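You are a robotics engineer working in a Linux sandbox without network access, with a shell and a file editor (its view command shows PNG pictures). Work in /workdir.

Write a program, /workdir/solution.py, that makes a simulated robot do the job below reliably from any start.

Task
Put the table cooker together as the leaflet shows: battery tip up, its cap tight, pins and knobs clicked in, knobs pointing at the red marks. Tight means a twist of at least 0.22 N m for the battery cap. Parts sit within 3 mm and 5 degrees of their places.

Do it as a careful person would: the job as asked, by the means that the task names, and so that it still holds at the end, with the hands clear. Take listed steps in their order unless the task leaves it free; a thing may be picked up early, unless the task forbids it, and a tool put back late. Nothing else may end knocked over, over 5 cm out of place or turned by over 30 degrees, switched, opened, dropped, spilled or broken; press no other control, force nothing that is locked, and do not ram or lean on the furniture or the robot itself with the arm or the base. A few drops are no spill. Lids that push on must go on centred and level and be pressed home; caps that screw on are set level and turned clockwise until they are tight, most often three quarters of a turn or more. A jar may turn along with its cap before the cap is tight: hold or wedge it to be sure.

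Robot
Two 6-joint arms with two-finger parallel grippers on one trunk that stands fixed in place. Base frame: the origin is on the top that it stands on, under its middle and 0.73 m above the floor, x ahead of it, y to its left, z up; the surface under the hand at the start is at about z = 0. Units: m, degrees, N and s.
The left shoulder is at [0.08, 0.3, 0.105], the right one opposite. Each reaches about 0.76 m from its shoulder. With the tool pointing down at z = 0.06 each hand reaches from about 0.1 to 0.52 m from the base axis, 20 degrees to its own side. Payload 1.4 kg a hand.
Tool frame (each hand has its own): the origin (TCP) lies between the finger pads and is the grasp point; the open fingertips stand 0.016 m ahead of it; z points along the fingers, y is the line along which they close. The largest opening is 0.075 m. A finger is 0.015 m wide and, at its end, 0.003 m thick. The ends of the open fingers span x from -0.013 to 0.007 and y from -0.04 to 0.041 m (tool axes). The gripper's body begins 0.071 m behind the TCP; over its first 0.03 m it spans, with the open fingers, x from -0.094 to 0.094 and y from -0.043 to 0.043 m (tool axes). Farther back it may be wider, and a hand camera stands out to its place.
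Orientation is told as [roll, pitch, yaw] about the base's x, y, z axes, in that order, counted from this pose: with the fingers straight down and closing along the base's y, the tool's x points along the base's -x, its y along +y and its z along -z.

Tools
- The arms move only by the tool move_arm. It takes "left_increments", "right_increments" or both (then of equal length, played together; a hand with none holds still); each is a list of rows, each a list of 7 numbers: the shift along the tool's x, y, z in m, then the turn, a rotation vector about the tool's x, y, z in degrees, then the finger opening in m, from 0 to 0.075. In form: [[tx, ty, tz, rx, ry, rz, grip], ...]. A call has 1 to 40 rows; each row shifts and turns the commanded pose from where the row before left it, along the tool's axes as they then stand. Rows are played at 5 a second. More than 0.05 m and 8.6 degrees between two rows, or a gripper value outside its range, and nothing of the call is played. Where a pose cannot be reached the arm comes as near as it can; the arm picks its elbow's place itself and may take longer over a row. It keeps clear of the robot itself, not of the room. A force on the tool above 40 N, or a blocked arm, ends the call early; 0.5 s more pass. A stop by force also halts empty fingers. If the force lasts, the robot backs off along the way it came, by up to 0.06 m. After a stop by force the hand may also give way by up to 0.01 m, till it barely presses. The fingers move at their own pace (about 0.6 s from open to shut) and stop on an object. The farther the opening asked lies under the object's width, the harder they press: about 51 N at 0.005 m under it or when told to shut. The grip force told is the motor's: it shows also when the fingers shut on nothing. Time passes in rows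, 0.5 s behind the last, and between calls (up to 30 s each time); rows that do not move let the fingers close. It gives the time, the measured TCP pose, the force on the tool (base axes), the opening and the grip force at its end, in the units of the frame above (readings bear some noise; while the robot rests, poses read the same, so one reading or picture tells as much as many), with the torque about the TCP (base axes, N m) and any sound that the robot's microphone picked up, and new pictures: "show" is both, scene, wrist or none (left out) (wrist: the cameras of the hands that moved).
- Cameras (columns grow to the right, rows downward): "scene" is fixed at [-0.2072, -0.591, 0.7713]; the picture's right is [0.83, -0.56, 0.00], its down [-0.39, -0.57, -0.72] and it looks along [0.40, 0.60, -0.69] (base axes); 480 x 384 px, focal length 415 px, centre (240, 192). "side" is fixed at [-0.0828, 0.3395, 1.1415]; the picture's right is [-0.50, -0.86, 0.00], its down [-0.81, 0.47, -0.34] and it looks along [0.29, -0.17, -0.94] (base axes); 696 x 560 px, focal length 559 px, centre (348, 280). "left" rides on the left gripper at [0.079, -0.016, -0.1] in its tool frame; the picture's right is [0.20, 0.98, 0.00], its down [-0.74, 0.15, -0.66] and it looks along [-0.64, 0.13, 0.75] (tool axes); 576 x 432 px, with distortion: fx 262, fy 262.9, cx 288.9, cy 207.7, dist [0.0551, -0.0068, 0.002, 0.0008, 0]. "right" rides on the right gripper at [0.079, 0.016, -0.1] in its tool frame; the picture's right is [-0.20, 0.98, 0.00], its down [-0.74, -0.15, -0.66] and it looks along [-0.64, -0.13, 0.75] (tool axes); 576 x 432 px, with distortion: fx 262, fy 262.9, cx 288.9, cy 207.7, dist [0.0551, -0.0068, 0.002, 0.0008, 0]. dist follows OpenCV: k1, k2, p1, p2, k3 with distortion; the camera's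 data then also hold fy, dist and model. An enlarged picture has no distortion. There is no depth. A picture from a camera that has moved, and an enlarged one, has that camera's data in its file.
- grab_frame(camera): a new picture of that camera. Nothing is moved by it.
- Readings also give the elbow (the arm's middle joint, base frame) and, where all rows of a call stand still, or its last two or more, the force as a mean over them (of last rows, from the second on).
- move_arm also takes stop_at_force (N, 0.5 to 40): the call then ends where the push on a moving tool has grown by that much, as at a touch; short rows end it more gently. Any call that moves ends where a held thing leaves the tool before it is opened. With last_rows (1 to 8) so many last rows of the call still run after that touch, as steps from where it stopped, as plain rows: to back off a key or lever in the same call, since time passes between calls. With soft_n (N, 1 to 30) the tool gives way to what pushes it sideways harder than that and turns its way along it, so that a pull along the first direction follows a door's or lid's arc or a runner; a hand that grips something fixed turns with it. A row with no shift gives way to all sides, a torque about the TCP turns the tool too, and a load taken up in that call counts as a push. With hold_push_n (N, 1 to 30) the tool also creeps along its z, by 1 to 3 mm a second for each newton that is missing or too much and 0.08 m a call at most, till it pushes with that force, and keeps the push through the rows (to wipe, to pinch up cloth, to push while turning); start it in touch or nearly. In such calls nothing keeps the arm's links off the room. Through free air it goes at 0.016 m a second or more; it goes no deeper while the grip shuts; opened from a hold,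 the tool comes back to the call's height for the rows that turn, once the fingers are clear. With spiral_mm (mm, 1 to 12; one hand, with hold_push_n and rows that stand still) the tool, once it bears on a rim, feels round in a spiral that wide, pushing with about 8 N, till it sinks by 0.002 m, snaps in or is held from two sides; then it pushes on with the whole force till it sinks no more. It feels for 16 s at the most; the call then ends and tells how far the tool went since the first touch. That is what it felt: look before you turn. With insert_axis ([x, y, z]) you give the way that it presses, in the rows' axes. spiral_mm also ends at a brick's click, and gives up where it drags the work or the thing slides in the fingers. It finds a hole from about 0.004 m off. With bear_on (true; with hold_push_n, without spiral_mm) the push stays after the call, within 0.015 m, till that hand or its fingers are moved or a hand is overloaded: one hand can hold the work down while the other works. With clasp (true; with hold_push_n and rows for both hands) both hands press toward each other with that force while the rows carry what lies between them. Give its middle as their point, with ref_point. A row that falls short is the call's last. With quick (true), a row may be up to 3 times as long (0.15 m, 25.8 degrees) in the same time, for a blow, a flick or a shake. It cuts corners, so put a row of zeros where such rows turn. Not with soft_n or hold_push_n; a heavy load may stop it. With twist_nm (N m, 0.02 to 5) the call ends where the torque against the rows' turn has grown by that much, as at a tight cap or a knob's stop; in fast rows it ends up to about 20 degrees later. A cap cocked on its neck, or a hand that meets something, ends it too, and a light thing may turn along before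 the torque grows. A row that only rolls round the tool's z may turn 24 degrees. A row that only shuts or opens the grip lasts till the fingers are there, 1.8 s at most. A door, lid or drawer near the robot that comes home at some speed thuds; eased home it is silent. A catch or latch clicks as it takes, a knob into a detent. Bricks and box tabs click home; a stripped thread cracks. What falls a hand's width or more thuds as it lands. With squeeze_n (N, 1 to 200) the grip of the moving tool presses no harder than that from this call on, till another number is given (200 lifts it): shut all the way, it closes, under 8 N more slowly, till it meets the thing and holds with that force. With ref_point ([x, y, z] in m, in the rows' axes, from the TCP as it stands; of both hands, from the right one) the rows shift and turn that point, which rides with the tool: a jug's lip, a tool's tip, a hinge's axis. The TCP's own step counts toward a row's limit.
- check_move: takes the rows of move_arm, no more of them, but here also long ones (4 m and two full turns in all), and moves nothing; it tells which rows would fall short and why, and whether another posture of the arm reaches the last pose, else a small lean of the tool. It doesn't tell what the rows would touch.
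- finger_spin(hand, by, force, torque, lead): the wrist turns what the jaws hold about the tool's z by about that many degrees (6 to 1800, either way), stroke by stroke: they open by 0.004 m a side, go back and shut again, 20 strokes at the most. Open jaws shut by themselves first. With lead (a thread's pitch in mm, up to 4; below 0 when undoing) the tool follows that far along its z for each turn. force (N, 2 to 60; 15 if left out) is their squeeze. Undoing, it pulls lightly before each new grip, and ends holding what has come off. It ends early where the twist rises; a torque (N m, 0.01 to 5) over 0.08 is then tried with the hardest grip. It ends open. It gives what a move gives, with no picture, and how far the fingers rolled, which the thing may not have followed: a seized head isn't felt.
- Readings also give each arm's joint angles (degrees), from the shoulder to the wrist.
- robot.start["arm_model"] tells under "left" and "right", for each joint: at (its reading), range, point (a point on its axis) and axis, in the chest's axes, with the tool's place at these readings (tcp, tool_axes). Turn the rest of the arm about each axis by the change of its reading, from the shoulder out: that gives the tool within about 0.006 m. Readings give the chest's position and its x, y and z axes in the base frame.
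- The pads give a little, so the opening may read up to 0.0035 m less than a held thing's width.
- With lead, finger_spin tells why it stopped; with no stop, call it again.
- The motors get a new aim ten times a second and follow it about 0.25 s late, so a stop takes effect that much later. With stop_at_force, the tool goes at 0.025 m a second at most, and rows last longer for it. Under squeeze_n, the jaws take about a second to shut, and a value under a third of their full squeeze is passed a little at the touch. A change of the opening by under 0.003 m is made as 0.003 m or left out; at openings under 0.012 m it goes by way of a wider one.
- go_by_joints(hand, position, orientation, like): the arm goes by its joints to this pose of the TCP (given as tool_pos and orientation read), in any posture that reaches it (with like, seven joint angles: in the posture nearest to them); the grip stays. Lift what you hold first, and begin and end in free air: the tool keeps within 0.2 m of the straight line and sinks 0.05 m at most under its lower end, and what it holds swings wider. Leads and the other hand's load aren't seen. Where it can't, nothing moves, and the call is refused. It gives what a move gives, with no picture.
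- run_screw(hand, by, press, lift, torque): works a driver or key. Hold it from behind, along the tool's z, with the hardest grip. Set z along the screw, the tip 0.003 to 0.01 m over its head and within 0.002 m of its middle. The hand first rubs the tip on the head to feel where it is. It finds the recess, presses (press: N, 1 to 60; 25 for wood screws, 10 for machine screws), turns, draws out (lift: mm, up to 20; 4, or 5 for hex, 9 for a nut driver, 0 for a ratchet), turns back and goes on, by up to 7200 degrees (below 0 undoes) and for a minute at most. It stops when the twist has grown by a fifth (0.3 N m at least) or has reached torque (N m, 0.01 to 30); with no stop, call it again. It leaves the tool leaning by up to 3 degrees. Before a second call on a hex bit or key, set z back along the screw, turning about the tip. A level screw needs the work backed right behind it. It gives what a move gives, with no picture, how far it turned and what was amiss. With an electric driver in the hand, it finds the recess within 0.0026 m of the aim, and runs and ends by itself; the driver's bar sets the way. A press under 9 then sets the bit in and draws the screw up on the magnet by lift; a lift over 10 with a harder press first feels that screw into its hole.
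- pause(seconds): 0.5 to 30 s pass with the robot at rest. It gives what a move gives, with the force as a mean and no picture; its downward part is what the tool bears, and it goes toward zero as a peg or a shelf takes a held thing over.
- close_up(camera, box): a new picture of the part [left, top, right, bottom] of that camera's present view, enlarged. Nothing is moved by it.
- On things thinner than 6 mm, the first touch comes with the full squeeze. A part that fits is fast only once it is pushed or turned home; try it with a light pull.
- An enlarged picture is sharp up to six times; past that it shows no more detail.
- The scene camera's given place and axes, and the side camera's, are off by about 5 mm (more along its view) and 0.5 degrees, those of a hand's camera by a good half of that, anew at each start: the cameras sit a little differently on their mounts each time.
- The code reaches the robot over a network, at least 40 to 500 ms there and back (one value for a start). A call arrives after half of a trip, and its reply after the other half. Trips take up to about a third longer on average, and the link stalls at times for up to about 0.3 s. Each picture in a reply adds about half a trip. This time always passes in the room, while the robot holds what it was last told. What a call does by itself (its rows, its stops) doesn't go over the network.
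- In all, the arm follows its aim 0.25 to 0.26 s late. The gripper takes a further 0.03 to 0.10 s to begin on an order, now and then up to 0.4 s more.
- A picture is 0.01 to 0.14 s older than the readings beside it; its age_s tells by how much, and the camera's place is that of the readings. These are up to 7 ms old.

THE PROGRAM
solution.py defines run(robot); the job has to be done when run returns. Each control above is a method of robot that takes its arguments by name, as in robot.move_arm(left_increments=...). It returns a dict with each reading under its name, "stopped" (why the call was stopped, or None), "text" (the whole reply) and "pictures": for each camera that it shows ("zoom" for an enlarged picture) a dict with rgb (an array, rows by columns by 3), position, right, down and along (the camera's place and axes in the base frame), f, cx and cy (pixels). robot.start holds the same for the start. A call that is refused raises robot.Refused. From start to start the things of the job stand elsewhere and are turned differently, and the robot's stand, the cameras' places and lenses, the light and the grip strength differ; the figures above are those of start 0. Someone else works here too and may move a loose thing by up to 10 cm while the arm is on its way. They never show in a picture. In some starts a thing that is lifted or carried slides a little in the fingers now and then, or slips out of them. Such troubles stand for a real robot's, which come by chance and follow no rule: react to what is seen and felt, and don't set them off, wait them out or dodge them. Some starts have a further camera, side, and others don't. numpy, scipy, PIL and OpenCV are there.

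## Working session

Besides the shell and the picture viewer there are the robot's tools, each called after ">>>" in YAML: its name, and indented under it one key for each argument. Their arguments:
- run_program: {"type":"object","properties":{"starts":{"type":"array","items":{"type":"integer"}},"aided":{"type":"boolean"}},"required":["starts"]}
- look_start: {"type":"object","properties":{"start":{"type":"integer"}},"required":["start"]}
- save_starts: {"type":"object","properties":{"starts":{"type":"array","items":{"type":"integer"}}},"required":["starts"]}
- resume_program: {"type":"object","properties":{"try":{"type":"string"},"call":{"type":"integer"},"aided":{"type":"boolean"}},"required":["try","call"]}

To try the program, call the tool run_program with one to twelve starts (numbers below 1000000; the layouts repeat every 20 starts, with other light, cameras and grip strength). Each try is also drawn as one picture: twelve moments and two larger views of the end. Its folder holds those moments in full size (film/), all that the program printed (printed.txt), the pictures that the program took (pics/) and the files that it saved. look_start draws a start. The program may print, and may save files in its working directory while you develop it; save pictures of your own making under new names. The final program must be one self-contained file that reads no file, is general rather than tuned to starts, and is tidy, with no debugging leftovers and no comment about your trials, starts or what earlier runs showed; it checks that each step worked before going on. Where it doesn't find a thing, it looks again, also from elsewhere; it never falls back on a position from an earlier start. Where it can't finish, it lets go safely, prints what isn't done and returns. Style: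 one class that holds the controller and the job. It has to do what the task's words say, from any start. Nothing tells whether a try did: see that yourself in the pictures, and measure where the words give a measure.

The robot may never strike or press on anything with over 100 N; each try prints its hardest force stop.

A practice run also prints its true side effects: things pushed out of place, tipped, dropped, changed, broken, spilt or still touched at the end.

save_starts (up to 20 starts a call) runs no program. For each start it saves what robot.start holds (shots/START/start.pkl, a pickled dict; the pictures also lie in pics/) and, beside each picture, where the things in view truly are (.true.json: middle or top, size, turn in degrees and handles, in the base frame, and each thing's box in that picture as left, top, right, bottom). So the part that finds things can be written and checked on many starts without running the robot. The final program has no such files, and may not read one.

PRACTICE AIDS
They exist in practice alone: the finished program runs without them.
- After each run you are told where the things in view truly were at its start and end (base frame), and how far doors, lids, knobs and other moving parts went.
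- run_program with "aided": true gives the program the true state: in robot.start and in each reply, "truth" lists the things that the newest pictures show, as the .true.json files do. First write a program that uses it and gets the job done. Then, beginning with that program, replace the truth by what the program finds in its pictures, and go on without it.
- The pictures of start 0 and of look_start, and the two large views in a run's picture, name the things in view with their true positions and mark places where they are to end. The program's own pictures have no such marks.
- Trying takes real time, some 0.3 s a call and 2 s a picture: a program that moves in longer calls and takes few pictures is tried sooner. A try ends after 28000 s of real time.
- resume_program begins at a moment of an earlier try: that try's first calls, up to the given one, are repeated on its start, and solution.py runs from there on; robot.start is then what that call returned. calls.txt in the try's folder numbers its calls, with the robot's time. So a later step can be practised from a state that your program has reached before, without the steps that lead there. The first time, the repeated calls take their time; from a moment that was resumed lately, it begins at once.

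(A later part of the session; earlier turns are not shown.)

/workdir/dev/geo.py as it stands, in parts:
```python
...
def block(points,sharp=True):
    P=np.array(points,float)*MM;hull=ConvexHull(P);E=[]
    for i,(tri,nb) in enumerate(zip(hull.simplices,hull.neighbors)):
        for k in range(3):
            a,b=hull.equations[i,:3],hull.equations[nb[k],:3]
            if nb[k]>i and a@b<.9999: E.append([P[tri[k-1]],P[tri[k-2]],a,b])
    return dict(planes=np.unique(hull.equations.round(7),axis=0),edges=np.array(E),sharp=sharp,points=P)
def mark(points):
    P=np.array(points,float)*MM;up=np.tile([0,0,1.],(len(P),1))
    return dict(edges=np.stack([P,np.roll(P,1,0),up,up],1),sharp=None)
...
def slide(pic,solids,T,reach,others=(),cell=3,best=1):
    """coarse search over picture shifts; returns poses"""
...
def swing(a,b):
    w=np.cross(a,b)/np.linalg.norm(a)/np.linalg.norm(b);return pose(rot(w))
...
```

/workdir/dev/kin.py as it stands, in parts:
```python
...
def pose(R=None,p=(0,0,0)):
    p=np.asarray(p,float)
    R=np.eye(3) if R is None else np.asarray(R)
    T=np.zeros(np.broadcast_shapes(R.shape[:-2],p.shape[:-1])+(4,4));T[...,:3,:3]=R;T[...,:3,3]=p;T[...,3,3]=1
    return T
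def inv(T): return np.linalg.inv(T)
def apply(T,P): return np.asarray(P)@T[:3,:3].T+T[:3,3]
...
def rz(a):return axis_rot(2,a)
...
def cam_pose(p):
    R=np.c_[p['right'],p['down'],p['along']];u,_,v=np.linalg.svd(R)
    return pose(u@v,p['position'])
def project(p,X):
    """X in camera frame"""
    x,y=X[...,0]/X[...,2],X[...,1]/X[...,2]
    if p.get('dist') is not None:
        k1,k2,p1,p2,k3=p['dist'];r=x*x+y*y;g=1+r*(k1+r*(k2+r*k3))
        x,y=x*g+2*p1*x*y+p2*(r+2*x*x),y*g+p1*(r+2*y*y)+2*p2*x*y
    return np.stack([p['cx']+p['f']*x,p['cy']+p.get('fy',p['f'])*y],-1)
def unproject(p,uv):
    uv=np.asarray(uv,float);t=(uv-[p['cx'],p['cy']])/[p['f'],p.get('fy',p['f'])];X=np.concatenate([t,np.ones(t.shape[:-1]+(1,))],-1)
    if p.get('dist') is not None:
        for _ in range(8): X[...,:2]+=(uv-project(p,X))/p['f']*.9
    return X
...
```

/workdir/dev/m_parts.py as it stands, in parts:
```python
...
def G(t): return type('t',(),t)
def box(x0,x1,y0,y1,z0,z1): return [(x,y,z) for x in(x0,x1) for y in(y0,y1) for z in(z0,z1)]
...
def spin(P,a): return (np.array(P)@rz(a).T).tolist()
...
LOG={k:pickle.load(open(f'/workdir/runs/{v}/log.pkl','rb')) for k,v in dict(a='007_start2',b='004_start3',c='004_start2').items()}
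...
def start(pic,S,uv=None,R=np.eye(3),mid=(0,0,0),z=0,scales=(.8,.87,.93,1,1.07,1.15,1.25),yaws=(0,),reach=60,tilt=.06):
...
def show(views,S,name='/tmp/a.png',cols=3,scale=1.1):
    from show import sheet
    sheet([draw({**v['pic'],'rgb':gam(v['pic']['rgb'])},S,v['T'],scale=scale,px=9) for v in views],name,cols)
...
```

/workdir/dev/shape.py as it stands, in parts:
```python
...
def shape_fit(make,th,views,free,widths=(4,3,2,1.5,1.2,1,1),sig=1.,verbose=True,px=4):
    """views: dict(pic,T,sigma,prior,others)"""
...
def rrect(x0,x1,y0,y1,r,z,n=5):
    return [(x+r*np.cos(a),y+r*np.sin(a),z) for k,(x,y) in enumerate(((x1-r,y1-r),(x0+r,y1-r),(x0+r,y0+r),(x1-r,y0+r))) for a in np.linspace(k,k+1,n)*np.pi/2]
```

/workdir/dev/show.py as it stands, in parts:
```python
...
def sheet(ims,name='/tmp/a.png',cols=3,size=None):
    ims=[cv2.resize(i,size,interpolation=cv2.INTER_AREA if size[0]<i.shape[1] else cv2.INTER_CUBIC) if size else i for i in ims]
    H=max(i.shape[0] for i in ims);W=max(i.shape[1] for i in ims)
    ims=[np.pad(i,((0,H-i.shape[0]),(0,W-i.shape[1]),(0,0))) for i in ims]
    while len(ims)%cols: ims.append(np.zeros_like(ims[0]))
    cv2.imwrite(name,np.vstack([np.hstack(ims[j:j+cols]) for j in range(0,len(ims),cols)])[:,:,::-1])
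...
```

```bash
cd /workdir/dev; cat > /tmp/l.py <<'E'
import sys;sys.path.insert(0,'/workdir/dev')
import pickle
for k in ['003_start16','004_start3','004_start2','006_start13','007_start2']:
    L=pickle.load(open(f'/workdir/runs/{k}/log.pkl','rb'))
    print(k,[(i,l['tag'],l['h'][0]) for i,l in enumerate(L)])
E
python /tmp/l.py; ls /workdir/runs/002_start3/pics /workdir/runs/005_start16/pics; python -c "
import pickle
r=pickle.load(open('/workdir/shots/0/start.pkl','rb'))
print(r.keys()); print({k:v for k,v in r['pictures']['left'].items() if k!='rgb'}); print(r['text'][:1500])"
```

```text
003_start16 [(0, 'cooker', 'l'), (1, 'cooker', 'l'), (2, 'cooker', 'l'), (3, 'cooker', 'l'), (4, 'cooker', 'l'), (5, 'cooker', 'l'), (6, 'cooker', 'l'), (7, 'cooker', 'l'), (8, 'cooker', 'l'), (9, 'cooker', 'l'), (10, 'cooker', 'l'), (11, 'cooker', 'l'), (12, 'cooker', 'l'), (13, 'cooker', 'l'), (14, 'cooker', 'l'), (15, 'cooker', 'l'), (16, 'cooker', 'l'), (17, 'cooker', 'l'), (18, 'cooker', 'l'), (19, 'cooker', 'l'), (20, 'cooker', 'l'), (21, 'cooker', 'l'), (22, 'cooker', 'l'), (23, 'cooker', 'l'), (24, 'cooker', 'l'), (25, 'cooker', 'l'), (26, 'cooker', 'l'), (27, 'cooker', 'l'), (28, 'cooker', 'l'), (29, 'cooker', 'l'), (30, 'cooker', 'l'), (31, 'cooker', 'l'), (32, 'cooker', 'l'), (33, 'cooker', 'l'), (34, 'cooker', 'l'), (35, 'cooker', 'l'), (36, 'cooker', 'l'), (37, 'cooker', 'l'), (38, 'cooker', 'l'), (39, 'cooker', 'l'), (40, 'cooker', 'l'), (41, 'cooker', 'l'), (42, 'cooker', 'l'), (43, 'cooker', 'l'), (44, 'cooker', 'l'), (45, 'cooker', 'l'), (46, 'cooker', 'l'), (47, 'cooker', 'l')]
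004_start3 [(0, 'inner flame crown', 'r'), (1, 'battery', 'r'), (2, 'battery', 'r'), (3, 'wind guard', 'r'), (4, 'drip pan', 'r'), (5, 'drip pan', 'r'), (6, 'cap', 'r'), (7, 'cap', 'r'), (8, 'knobb', 'r'), (9, 'knobb', 'r'), (10, 'knobr', 'r'), (11, 'knobr', 'r'), (12, 'crown cover', 'r'), (13, 'crown cover', 'r'), (14, 'collar', 'r'), (15, 'collar', 'r'), (16, 'hand', 'l'), (17, 'hand', 'l'), (18, 'hand', 's'), (19, 'hand', 's'), (20, 'hand', 'l'), (21, 'hand', 'l'), (22, 'hand', 's'), (23, 'hand', 's'), (24, 'hand', 'l'), (25, 'hand', 'l'), (26, 'hand', 's'), (27, 'hand', 's'), (28, 'hand', 'l'), (29, 'hand', 'l'), (30, 'hand', 's'), (31, 'hand', 's'), (32, 'hand', 'l'), (33, 'hand', 'l'), (34, 'hand', 's'), (35, 'hand', 's')]
004_start2 [(0, 'burner head', 'l'), (1, 'burner head', 'l'), (2, 'brass flame ring', 'l'), (3, 'spark plug', 'l'), (4, 'copper', 'l'), (5, 'copper', 'l'), (6, 'rest', 'l'), (7, 'rack', 'l'), (8, 'rest', 'l'), (9, 'rack', 'l'), (10, 'cooker', 'l'), (11, 'cooker', 'l'), (12, 'cooker', 'l'), (13, 'cooker', 'l'), (14, 'cooker', 'l'), (15, 'cooker', 'l'), (16, 'cooker', 'l'), (17, 'cooker', 'l')]
006_start13 [(0, 'hand', 'l'), (1, 'hand', 'l'), (2, 'hand', 'l'), (3, 'hand', 'l'), (4, 'hand', 'l'), (5, 'hand', 'l'), (6, 'hand', 'l'), (7, 'hand', 'l'), (8, 'hand', 'l'), (9, 'hand', 'l'), (10, 'own', 'r'), (11, 'own', 'r'), (12, 'own', 'r'), (13, 'own', 'r'), (14, 'own', 'r'), (15, 'own', 'r'), (16, 'own', 'r'), (17, 'own', 'r'), (18, 'own', 'l'), (19, 'own', 'l'), (20, 'own', 'l'), (21, 'own', 'l'), (22, 'own', 'l'), (23, 'own', 'l'), (24, 'own', 'l'), (25, 'own', 'l')]
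007_start2 [(0, 'wide', 'r'), (1, 'cap', 'r'), (2, 'knobr', 'r'), (3, 'collar', 'r'), (4, 'table cooker', 'r'), (5, 'wind guard', 'r'), (6, 'wide', 'r'), (7, 'knobb', 'r'), (8, 'battery', 'r'), (9, 'crown cover', 'r'), (10, 'wind guard', 'r'), (11, 'wide', 'r'), (12, 'drip pan', 'r'), (13, 'cap', 'r'), (14, 'knobr', 'r'), (15, 'wide', 'r'), (16, 'wind guard', 'r'), (17, 'battery', 'r'), (18, 'crown cover', 'r'), (19, 'wide', 'r'), (20, 'wind guard', 'r'), (21, 'wide', 'r'), (22, 'crown cover', 'r'), (23, 'wide', 'r'), (24, 'cap', 'r'), (25, 'knobr', 'r'), (26, 'collar', 'r'), (27, 'table cooker', 'r'), (28, 'wide', 'r'), (29, 'drip pan', 'r'), (30, 'wide', 'l'), (31, 'rest', 'l'), (32, 'flame ring cover', 'l'), (33, 'spark plug', 'l'), (34, 'brass flame ring', 'l'), (35, 'wide', 'l'), (36, 'burner head', 'l'), (37, 'brass flame ring', 'l'), (38, 'copper', 'l'), (39, 'wide', 'l'), (40, 'rest', 'l'), (41, 'flame ring cover', 'l'), (42, 'spark plug', 'l'), (43, 'wide', 'l'), (44, 'flame ring cover', 'l'), (45, 'spark plug', 'l'), (46, 'brass flame ring', 'l'), (47, 'wide', 'l'), (48, 'rest', 'l')]
/workdir/runs/002_start3/pics:
000_left.json
000_left.png
000_right.json
000_right.png
000_scene.json
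000_scene.png
000_side.json
000_side.png
002_left.json
002_left.png
002_scene.json
002_scene.png
003_zoom.json
003_zoom.png
004_zoom.json
004_zoom.png
005_zoom.json
005_zoom.png
006_zoom.json
006_zoom.png
007_zoom.json
007_zoom.png
008_zoom.json
008_zoom.png

/workdir/runs/005_start16/pics:
000_left.json
000_left.png
000_right.json
000_right.png
000_scene.json
000_scene.png
000_side.json
000_side.png
061_left.json
061_left.png
dict_keys(['stopped', 'text', 'clock', 'left_tool_pos', 'left_orientation', 'left_contact_force', 'left_torque', 'left_opening', 'left_gripper_force', 'left_joint angles', 'left_elbow', 'right_tool_pos', 'right_orientation', 'right_contact_force', 'right_torque', 'right_opening', 'right_gripper_force', 'right_joint angles', 'right_elbow', 'chest position', 'chest axes', 'pictures', 'arm_model'])
{'position': array([0.32  , 0.2769, 0.205 ]), 'right': array([-0.2051,  0.9786, -0.0135]), 'down': array([0.744 , 0.1649, 0.6476]), 'along': array([ 0.6359,  0.1228, -0.762 ]), 'f': 262.0, 'cx': 288.9, 'cy': 207.7, 'fy': 262.9, 'dist': array([ 0.0551, -0.0068,  0.002 ,  0.0008,  0.    ]), 'model': 'radial', 'age_s': 0.024}
clock: 0.0
left_tool_pos: [0.3973, 0.2927, 0.1039]
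left_orientation: [-0.9, 0.6, 0.1]
left_contact_force: [-0.9, 0.3, -0.5]
left_torque: [-0.04, 0.0, -0.01]
left_opening: 0.075
left_gripper_force: 0.0
left_joint angles: [0.7, 24.9, 0.0, 79.0, 76.6, 89.1, 0.8]
left_elbow: [0.1912, 0.298, 0.344]
right_tool_pos: [0.398, -0.294, 0.1242]
right_orientation: [0.7, 0.7, -0.4]
right_contact_force: [-1.4, 1.5, 0.1]
right_torque: [0.02, -0.02, -0.01]
right_opening: 0.075
right_gripper_force: 0.1
right_joint angles: [0.5, 25.5, 0.0, 73.7, 81.6, 89.2, 0.9]
right_elbow: [0.193, -0.2991, 0.3431]
chest position: [-0.0001, 0.0001, 0.105]
chest axes: [[1.0, 0.0, 0.0], [0.0, 1.0, 0.0], [0.0, 0.0, 1.0]]
```

```bash
cd /workdir/dev; cat > /tmp/l.py <<'E'
import sys;sys.path.insert(0,'/workdir/dev')
import pickle,numpy as np
from show import *
g=lambda a:(255*(a/255.)**.55).astype(np.uint8)
A=pickle.load(open('/workdir/runs/004_start2/log.pkl','rb'));B=pickle.load(open('/workdir/runs/007_start2/log.pkl','rb'))
sheet([g(l['pic']['rgb']) for l in A[6:10]+[B[i] for i in (31,40,48,30,47)]],'/tmp/a.png',3)
import cv2
ims=[cv2.imread(f'/workdir/runs/002_start3/pics/00{k}_zoom.png')[:,:,::-1] for k in range(3,9)]
sheet([g(i) for i in ims],'/tmp/b.png',3)
E
python /tmp/l.py
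```

```text
(no output)
```

View /tmp/a.png

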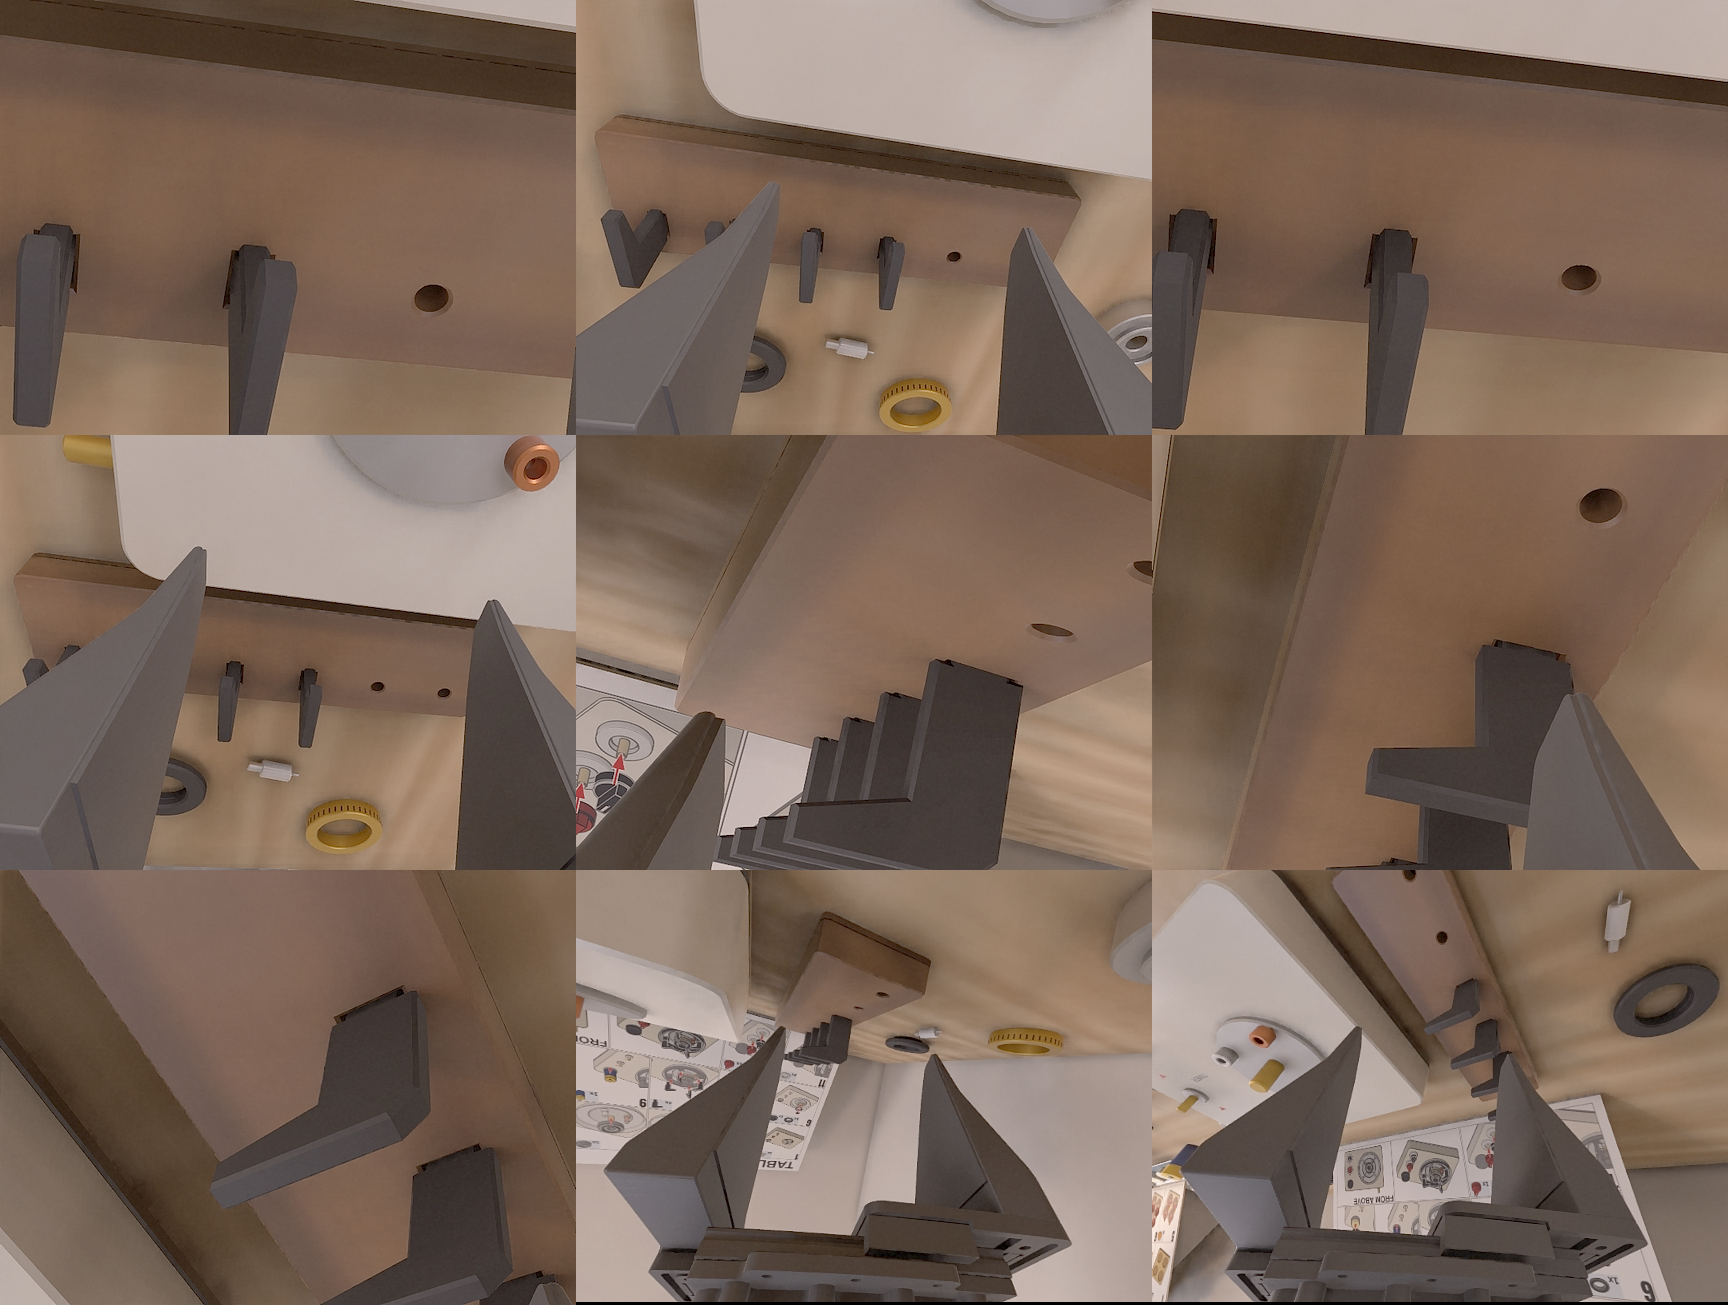

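View /tmp/b.png

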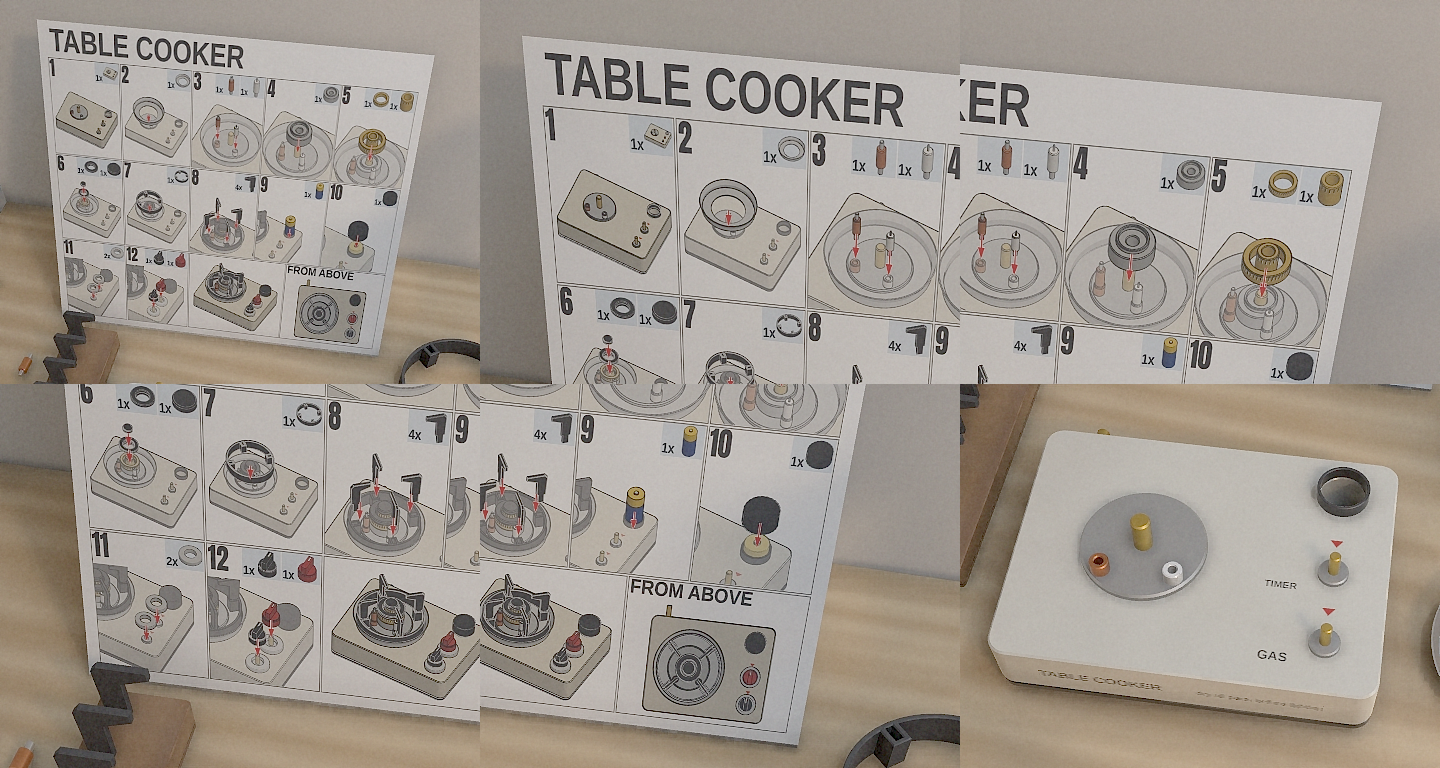

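```bash
cd /workdir/dev; cat > f5.py <<'E'
from m_parts import *;from show import *;import json,glob
np.set_printoptions(precision=2,suppress=True,linewidth=200)
tr={}
for f in glob.glob('../shots/2/pics/*.true.json'):
    for t in json.load(open(f))['things']:
        if t['name']=='pot rest': tr[tuple(t['centre'])]=t
C=np.array(sorted(tr));print(C,[t['yaw'] for t in tr.values()])
th=dict(tw=5,th=16,lb=-7.5,lf=7.5,top=56,tip=32.5,tz=49,az=42,c=1,cc=3,x0=-160,x1=85,y0=-50,y1=13,h=20,rc=4,bv=1.5,pitch=38,h1=-95,h2=-133,hy=0,hr=3.1,hc=.8)
def plate(P,c,w=3):
    P=np.array(P,float);D=np.roll(P,-1,0)-P;N=np.c_[-D[:,1],D[:,0]]/np.linalg.norm(D,axis=1)[:,None];M=np.roll(N,1,0)
    Q=P+c*(N+M)/(1+(N*M).sum(1))[:,None]
    return [(x,s*(w-c),z) for x,z in P for s in(1,-1)]+[(x,s*w,z) for x,z in Q for s in(1,-1)]
def rest(g):
    return [box(-g.tw,g.tw,-3,3,0,g.th),plate([(g.lb,g.th),(g.lf,g.th),(g.lf,g.top),(g.lb+g.cc,g.top),(g.lb,g.top-g.cc)],g.c),plate([(g.lf-2,g.az),(g.tip,g.tz),(g.tip,g.top),(g.lf-2,g.top)],g.c)]
def rack(t):
    g=G(t);b=g.bv
    S=[block(rrect(g.x0,g.x1,g.y0,g.y1,g.rc,g.h-b,3)+rrect(g.x0+b,g.x1-b,g.y0+b,g.y1-b,g.rc-b,g.h,3)+rrect(g.x0,g.x1,g.y0,g.y1,g.rc,0,3))]
    for k in range(4):
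        S+=[block(np.array(spin(P,-np.pi/2))+[(k-1.5)*g.pitch,0,4]) for P in rest(g)[1:]]
    for x in(g.h1,g.h2): S+=[mark([(x+g.hr*np.cos(a),g.hy+g.hr*np.sin(a),g.h) for a in np.arange(8)*np.pi/4])]
    return S
if __name__=='__main__':
  yaw=np.arctan2(*(C[-1]-C[0])[[1,0]]);W=pose(rz(yaw),[*C.mean(0)[:2],0])@pose(p=[0,.0125,0])
  V=[]
  for l in [LOG['c'][i] for i in(6,7,8,9)]+[LOG['a'][i] for i in(31,40,48,30,47)]:
    p=l['pic'];T=inv(cam_pose(p))@W;S=rack(th);best=None
    for sc,a,b in slide(p,S,T,int(.1*p['f']),cell=4 if p['f']>300 else 2,best=3):
        f=fit(p,S,swing(a,b)@T,[.01]*3+[.04]*3,widths=(14,10,8,5,4,3))
        if f and(best is None or f['score']>best['score']): best=f
    V.append(dict(pic=p,T=best['T'],sigma=[.01]*3+[.05]*3));print(best['score'])
  show(V,rack(th),scale=1)
  pickle.dump(V,open('/tmp/V.pkl','wb'))
E
python f5.py
cat > /tmp/t.py <<'E'
import sys;sys.path.insert(0,'/workdir/dev')
from kin import *;import pickle
r=pickle.load(open('/workdir/shots/0/start.pkl','rb'));P=r['pictures']
def ray(c,uv): C=cam_pose(P[c]);d=C[:3,:3]@unproject(P[c],uv);return C[:3,3],d/np.linalg.norm(d)
def tri(a,b):
    (o1,d1),(o2,d2)=a,b;t=np.linalg.lstsq(np.c_[d1,-d2],o2-o1,rcond=None)[0];return (o1+d1*t[0]).round(3),(o2+d2*t[1]).round(3)
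print(tri(ray('side',(315,78)),ray('scene',(358,78))),tri(ray('side',(354,202)),ray('scene',(301,178))))
for uv,z in(((184,289),0),((109,174),.29),((468,357),0),((468,345),.05)):
    o,d=ray('side',uv);print(o+d*(z-o[2])/d[2])
for s in range(20):
    p=pickle.load(open(f'/workdir/shots/{s}/start.pkl','rb'))['pictures'];print(s,p['scene']['position'],p.get('side',{}).get('position'))
E
python /tmp/t.py
```

```text
[[0.35 0.52 0.03]
 [0.39 0.52 0.03]
 [0.43 0.52 0.03]
 [0.46 0.52 0.03]] [-90.0, -90.0, -90.0, -90.0]
0.6220320340700946
0.6067989489235507
0.5740747722887601
0.45998966520203205
0.5530044077712455
0.5441899684000187
0.5461617656893796
0.7492517691512093
0.6690368553125322
(array([0.578, 0.028, 0.258]), array([0.573, 0.03 , 0.253])) (array([ 0.426,  0.027, -0.004]), array([ 0.42 ,  0.029, -0.007]))
[ 4.28523306e-01  4.50682499e-01 -2.22044605e-16]
[0.55641339 0.44673702 0.29      ]
[-0.00247484  0.00564237  0.        ]
[0.01401391 0.00659277 0.05      ]
0 [-0.2072 -0.591   0.7713] [-0.0828  0.3395  1.1415]
1 [-0.3866 -0.8314  0.8675] [0.2219 0.5329 1.4983]
2 [ 0.0239 -0.3228  0.9803] [ 0.553  -0.02    1.5145]
3 [-0.0988  0.0124  0.6199] [0.243  0.3268 1.4989]
4 [-0.1652 -0.5402  0.7185] [0.0143 0.3036 1.1848]
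5 [-0.3324 -0.8413  1.4645] [-0.0519 -0.4506  0.8879]
6 [-0.0884 -0.3847  0.9176] [ 0.4999 -0.1432  1.1319]
7 [-0.4258 -1.0741  1.2217] [-0.2486 -0.6095  0.5492]
8 [-0.1816 -0.5285  0.7288] [ 0.4074 -1.3596  1.1501]
9 [-0.0607 -0.6304  1.2862] [-0.0613  0.2861  1.4607]
10 [ 0.4903 -0.7228  0.7837] [-0.1192 -0.605   0.7838]
11 [-0.0901  0.0053  0.6272] [0.2469 0.0881 1.1614]
12 [ 0.0127 -1.1929  1.3679] [-0.1066  0.4089  1.435 ]
13 [ 0.3904 -0.4041  0.9828] [-0.093   0.3694  1.4663]
14 [-0.259  -0.848   0.9727] [-0.342  -0.6502  0.3893]
15 [ 0.4953 -0.9657  1.0013] [-0.2272 -0.621   0.5736]
16 [-0.2222 -0.3216  0.8071] [0.1077 0.4281 1.1334]
17 [-0.0136 -0.4389  0.8632] [0.5973 0.1646 1.1614]
18 [-0.1039 -1.1343  1.3408] [-0.3217 -0.5793  0.5077]
19 [-0.0869  0.0152  0.6324] [0.2586 0.2833 1.5101]
```

View /tmp/a.png

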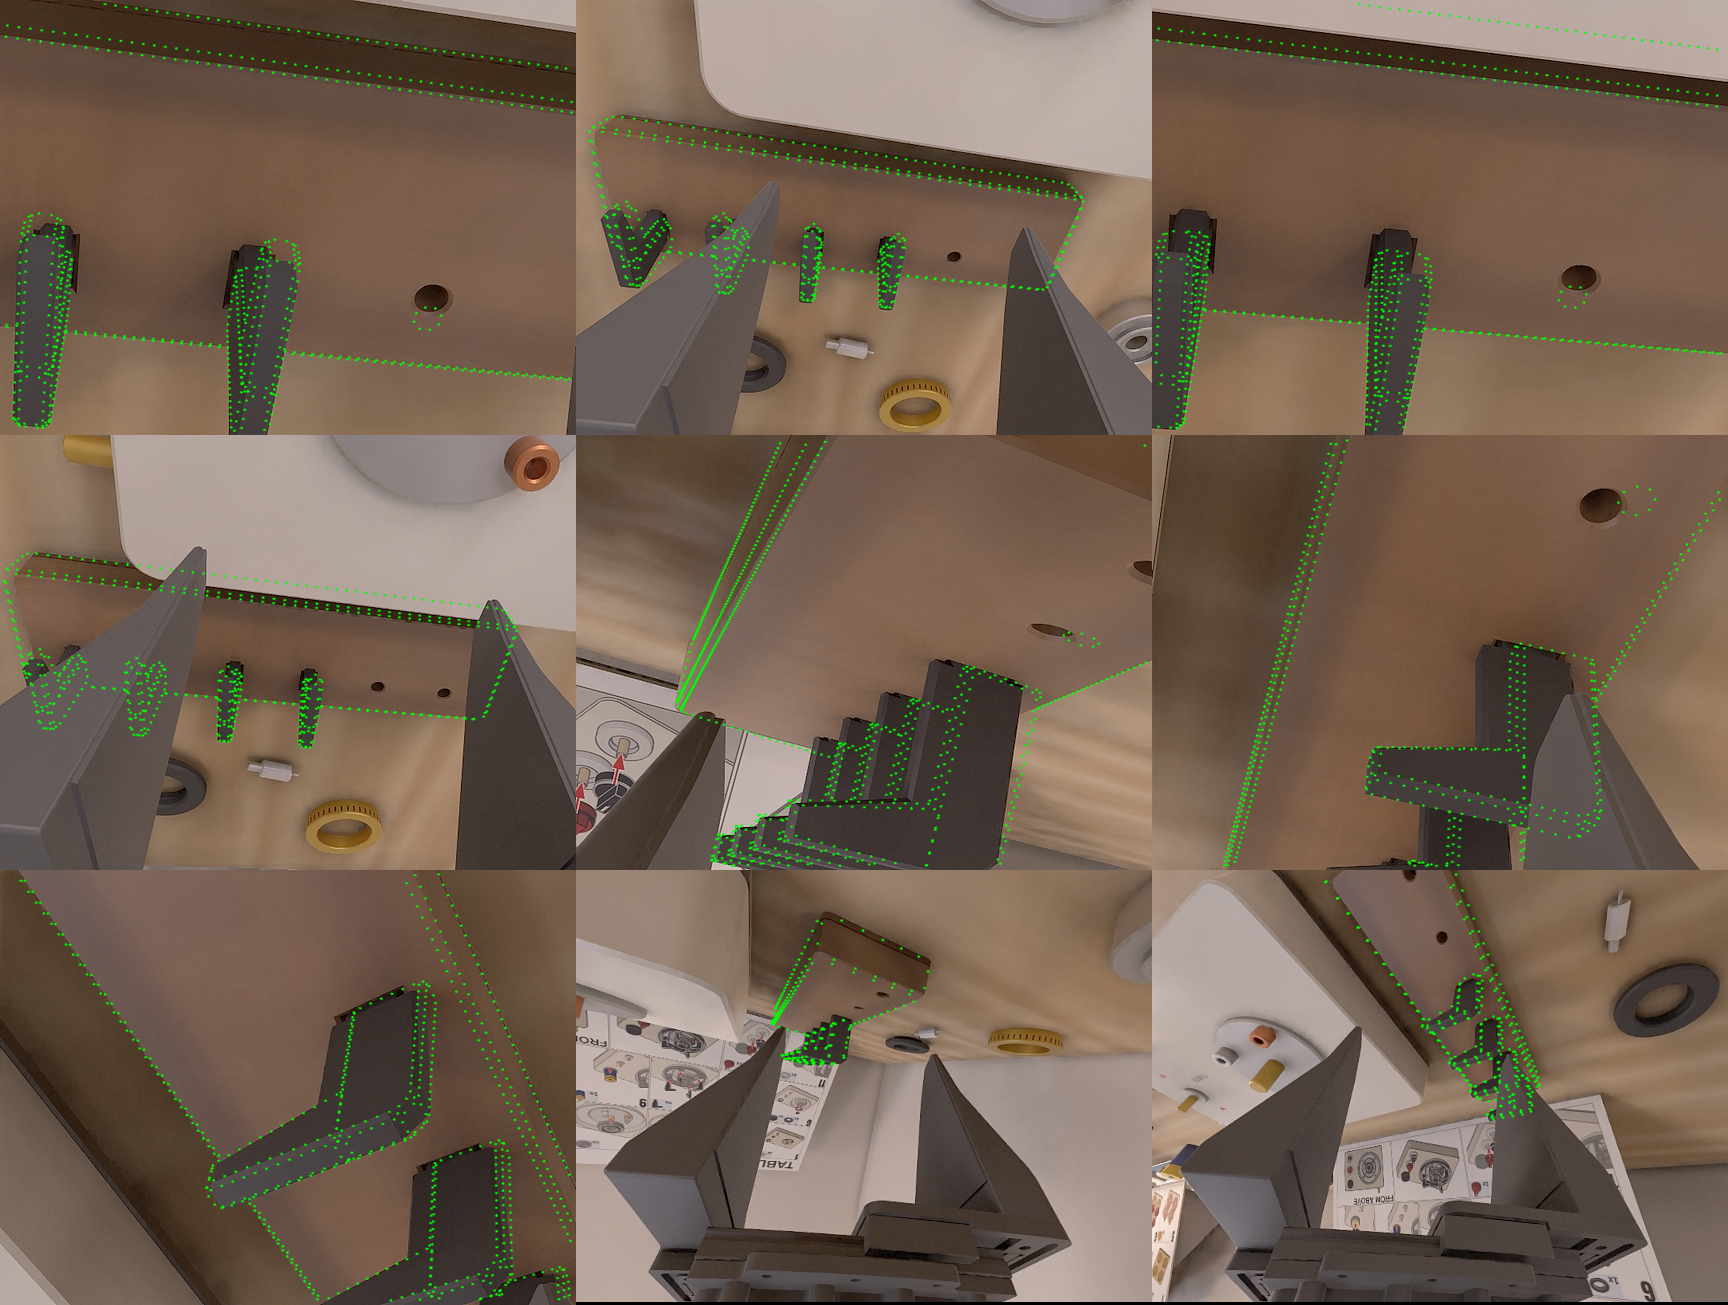

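```bash
cd /workdir/dev; cat > f6.py <<'E'
from f5 import *
import f5
th=dict(th=16,lb0=-7,lf0=7,lb1=-9,lf1=8,top=56,tip=30,tz=49,az=42,c=1,cc=2,x0=-160,x1=85,y0=-47,y1=16,h=20,rc=4,bv=1.5,pitch=38,h1=-95,h2=-133,hy=0,hr=3.1,tw=5)
def rest(g):
    return [box(-g.tw,g.tw,-3,3,0,g.th),plate([(g.lb0,g.th),(g.lf0,g.th),(g.lf1,g.az),(g.lf1-3,g.top),(g.lb1+g.cc,g.top),(g.lb1,g.top-g.cc)],g.c),plate([(g.lf1-1,g.az),(g.tip,g.tz),(g.tip,g.top),(g.lf1-6,g.top)],g.c)]
f5.rest=rest
from geo import block
def rack(t):
    S=f5.rack(t)
    for s in S[1:9]:
        E=s['edges']
    return S
V=pickle.load(open('/tmp/V.pkl','rb'))
for v in V: v['T']=v['T']@pose(p=[0,-.003,0])
free=[k for k in th if k not in('top','pitch','tw','hy')]
th=shape_fit(rack,th,V[:3]+V[4:7],free,widths=(12,10,8,8,6,6,5,4,3,3,2,2,1.5,1.5,1.2,1),sig=3,verbose=False)
show(V[:3]+V[4:7],rack(th),scale=1.1)
ims=[]
for s in(0,1,3,9,13,16):
    p=pickle.load(open(f'../shots/{s}/start.pkl','rb'))['pictures']['side'];im=p['rgb'].copy();T=inv(cam_pose(p))
    for z in np.arange(0,.6,.05):
      for k,col in((0,(255,0,0)),(.25,(0,255,0)),(.5,(0,255,255))):
        u,v=project(p,apply(T,[-k*z,0,z]));cv2.circle(im,(int(u),int(v)),2,col,-1)
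    ims.append(im)
sheet(ims,'/tmp/b.png',3,(580,467))
E
python f6.py
```

```text
[[0.35 0.52 0.03]
 [0.39 0.52 0.03]
 [0.43 0.52 0.03]
 [0.46 0.52 0.03]] [-90.0, -90.0, -90.0, -90.0]
th=15.17, lb0=-7.69, lf0=10.79, lb1=-9.38, lf1=10.50, top=56.00, tip=30.21, tz=48.88, az=42.49, c=0.82, cc=5.06, x0=-154.67, x1=79.20, y0=-47.30, y1=16.51, h=18.66, rc=5.54, bv=0.85, pitch=38.00, h1=-93.57, h2=-130.71, hy=0.00, hr=2.20, tw=5.00
sd {'th': 0.06, 'lb0': 0.1, 'lf0': 0.1, 'lb1': 0.1, 'lf1': 0.1, 'tip': 0.11, 'tz': 0.06, 'az': 0.07, 'c': 0.01, 'cc': 0.06, 'x0': 0.22, 'x1': 0.23, 'y0': 0.1, 'y1': 0.09, 'h': 0.04, 'rc': 0.44, 'bv': 0.01, 'h1': 0.11, 'h2': 0.4, 'hr': 0.07}
```

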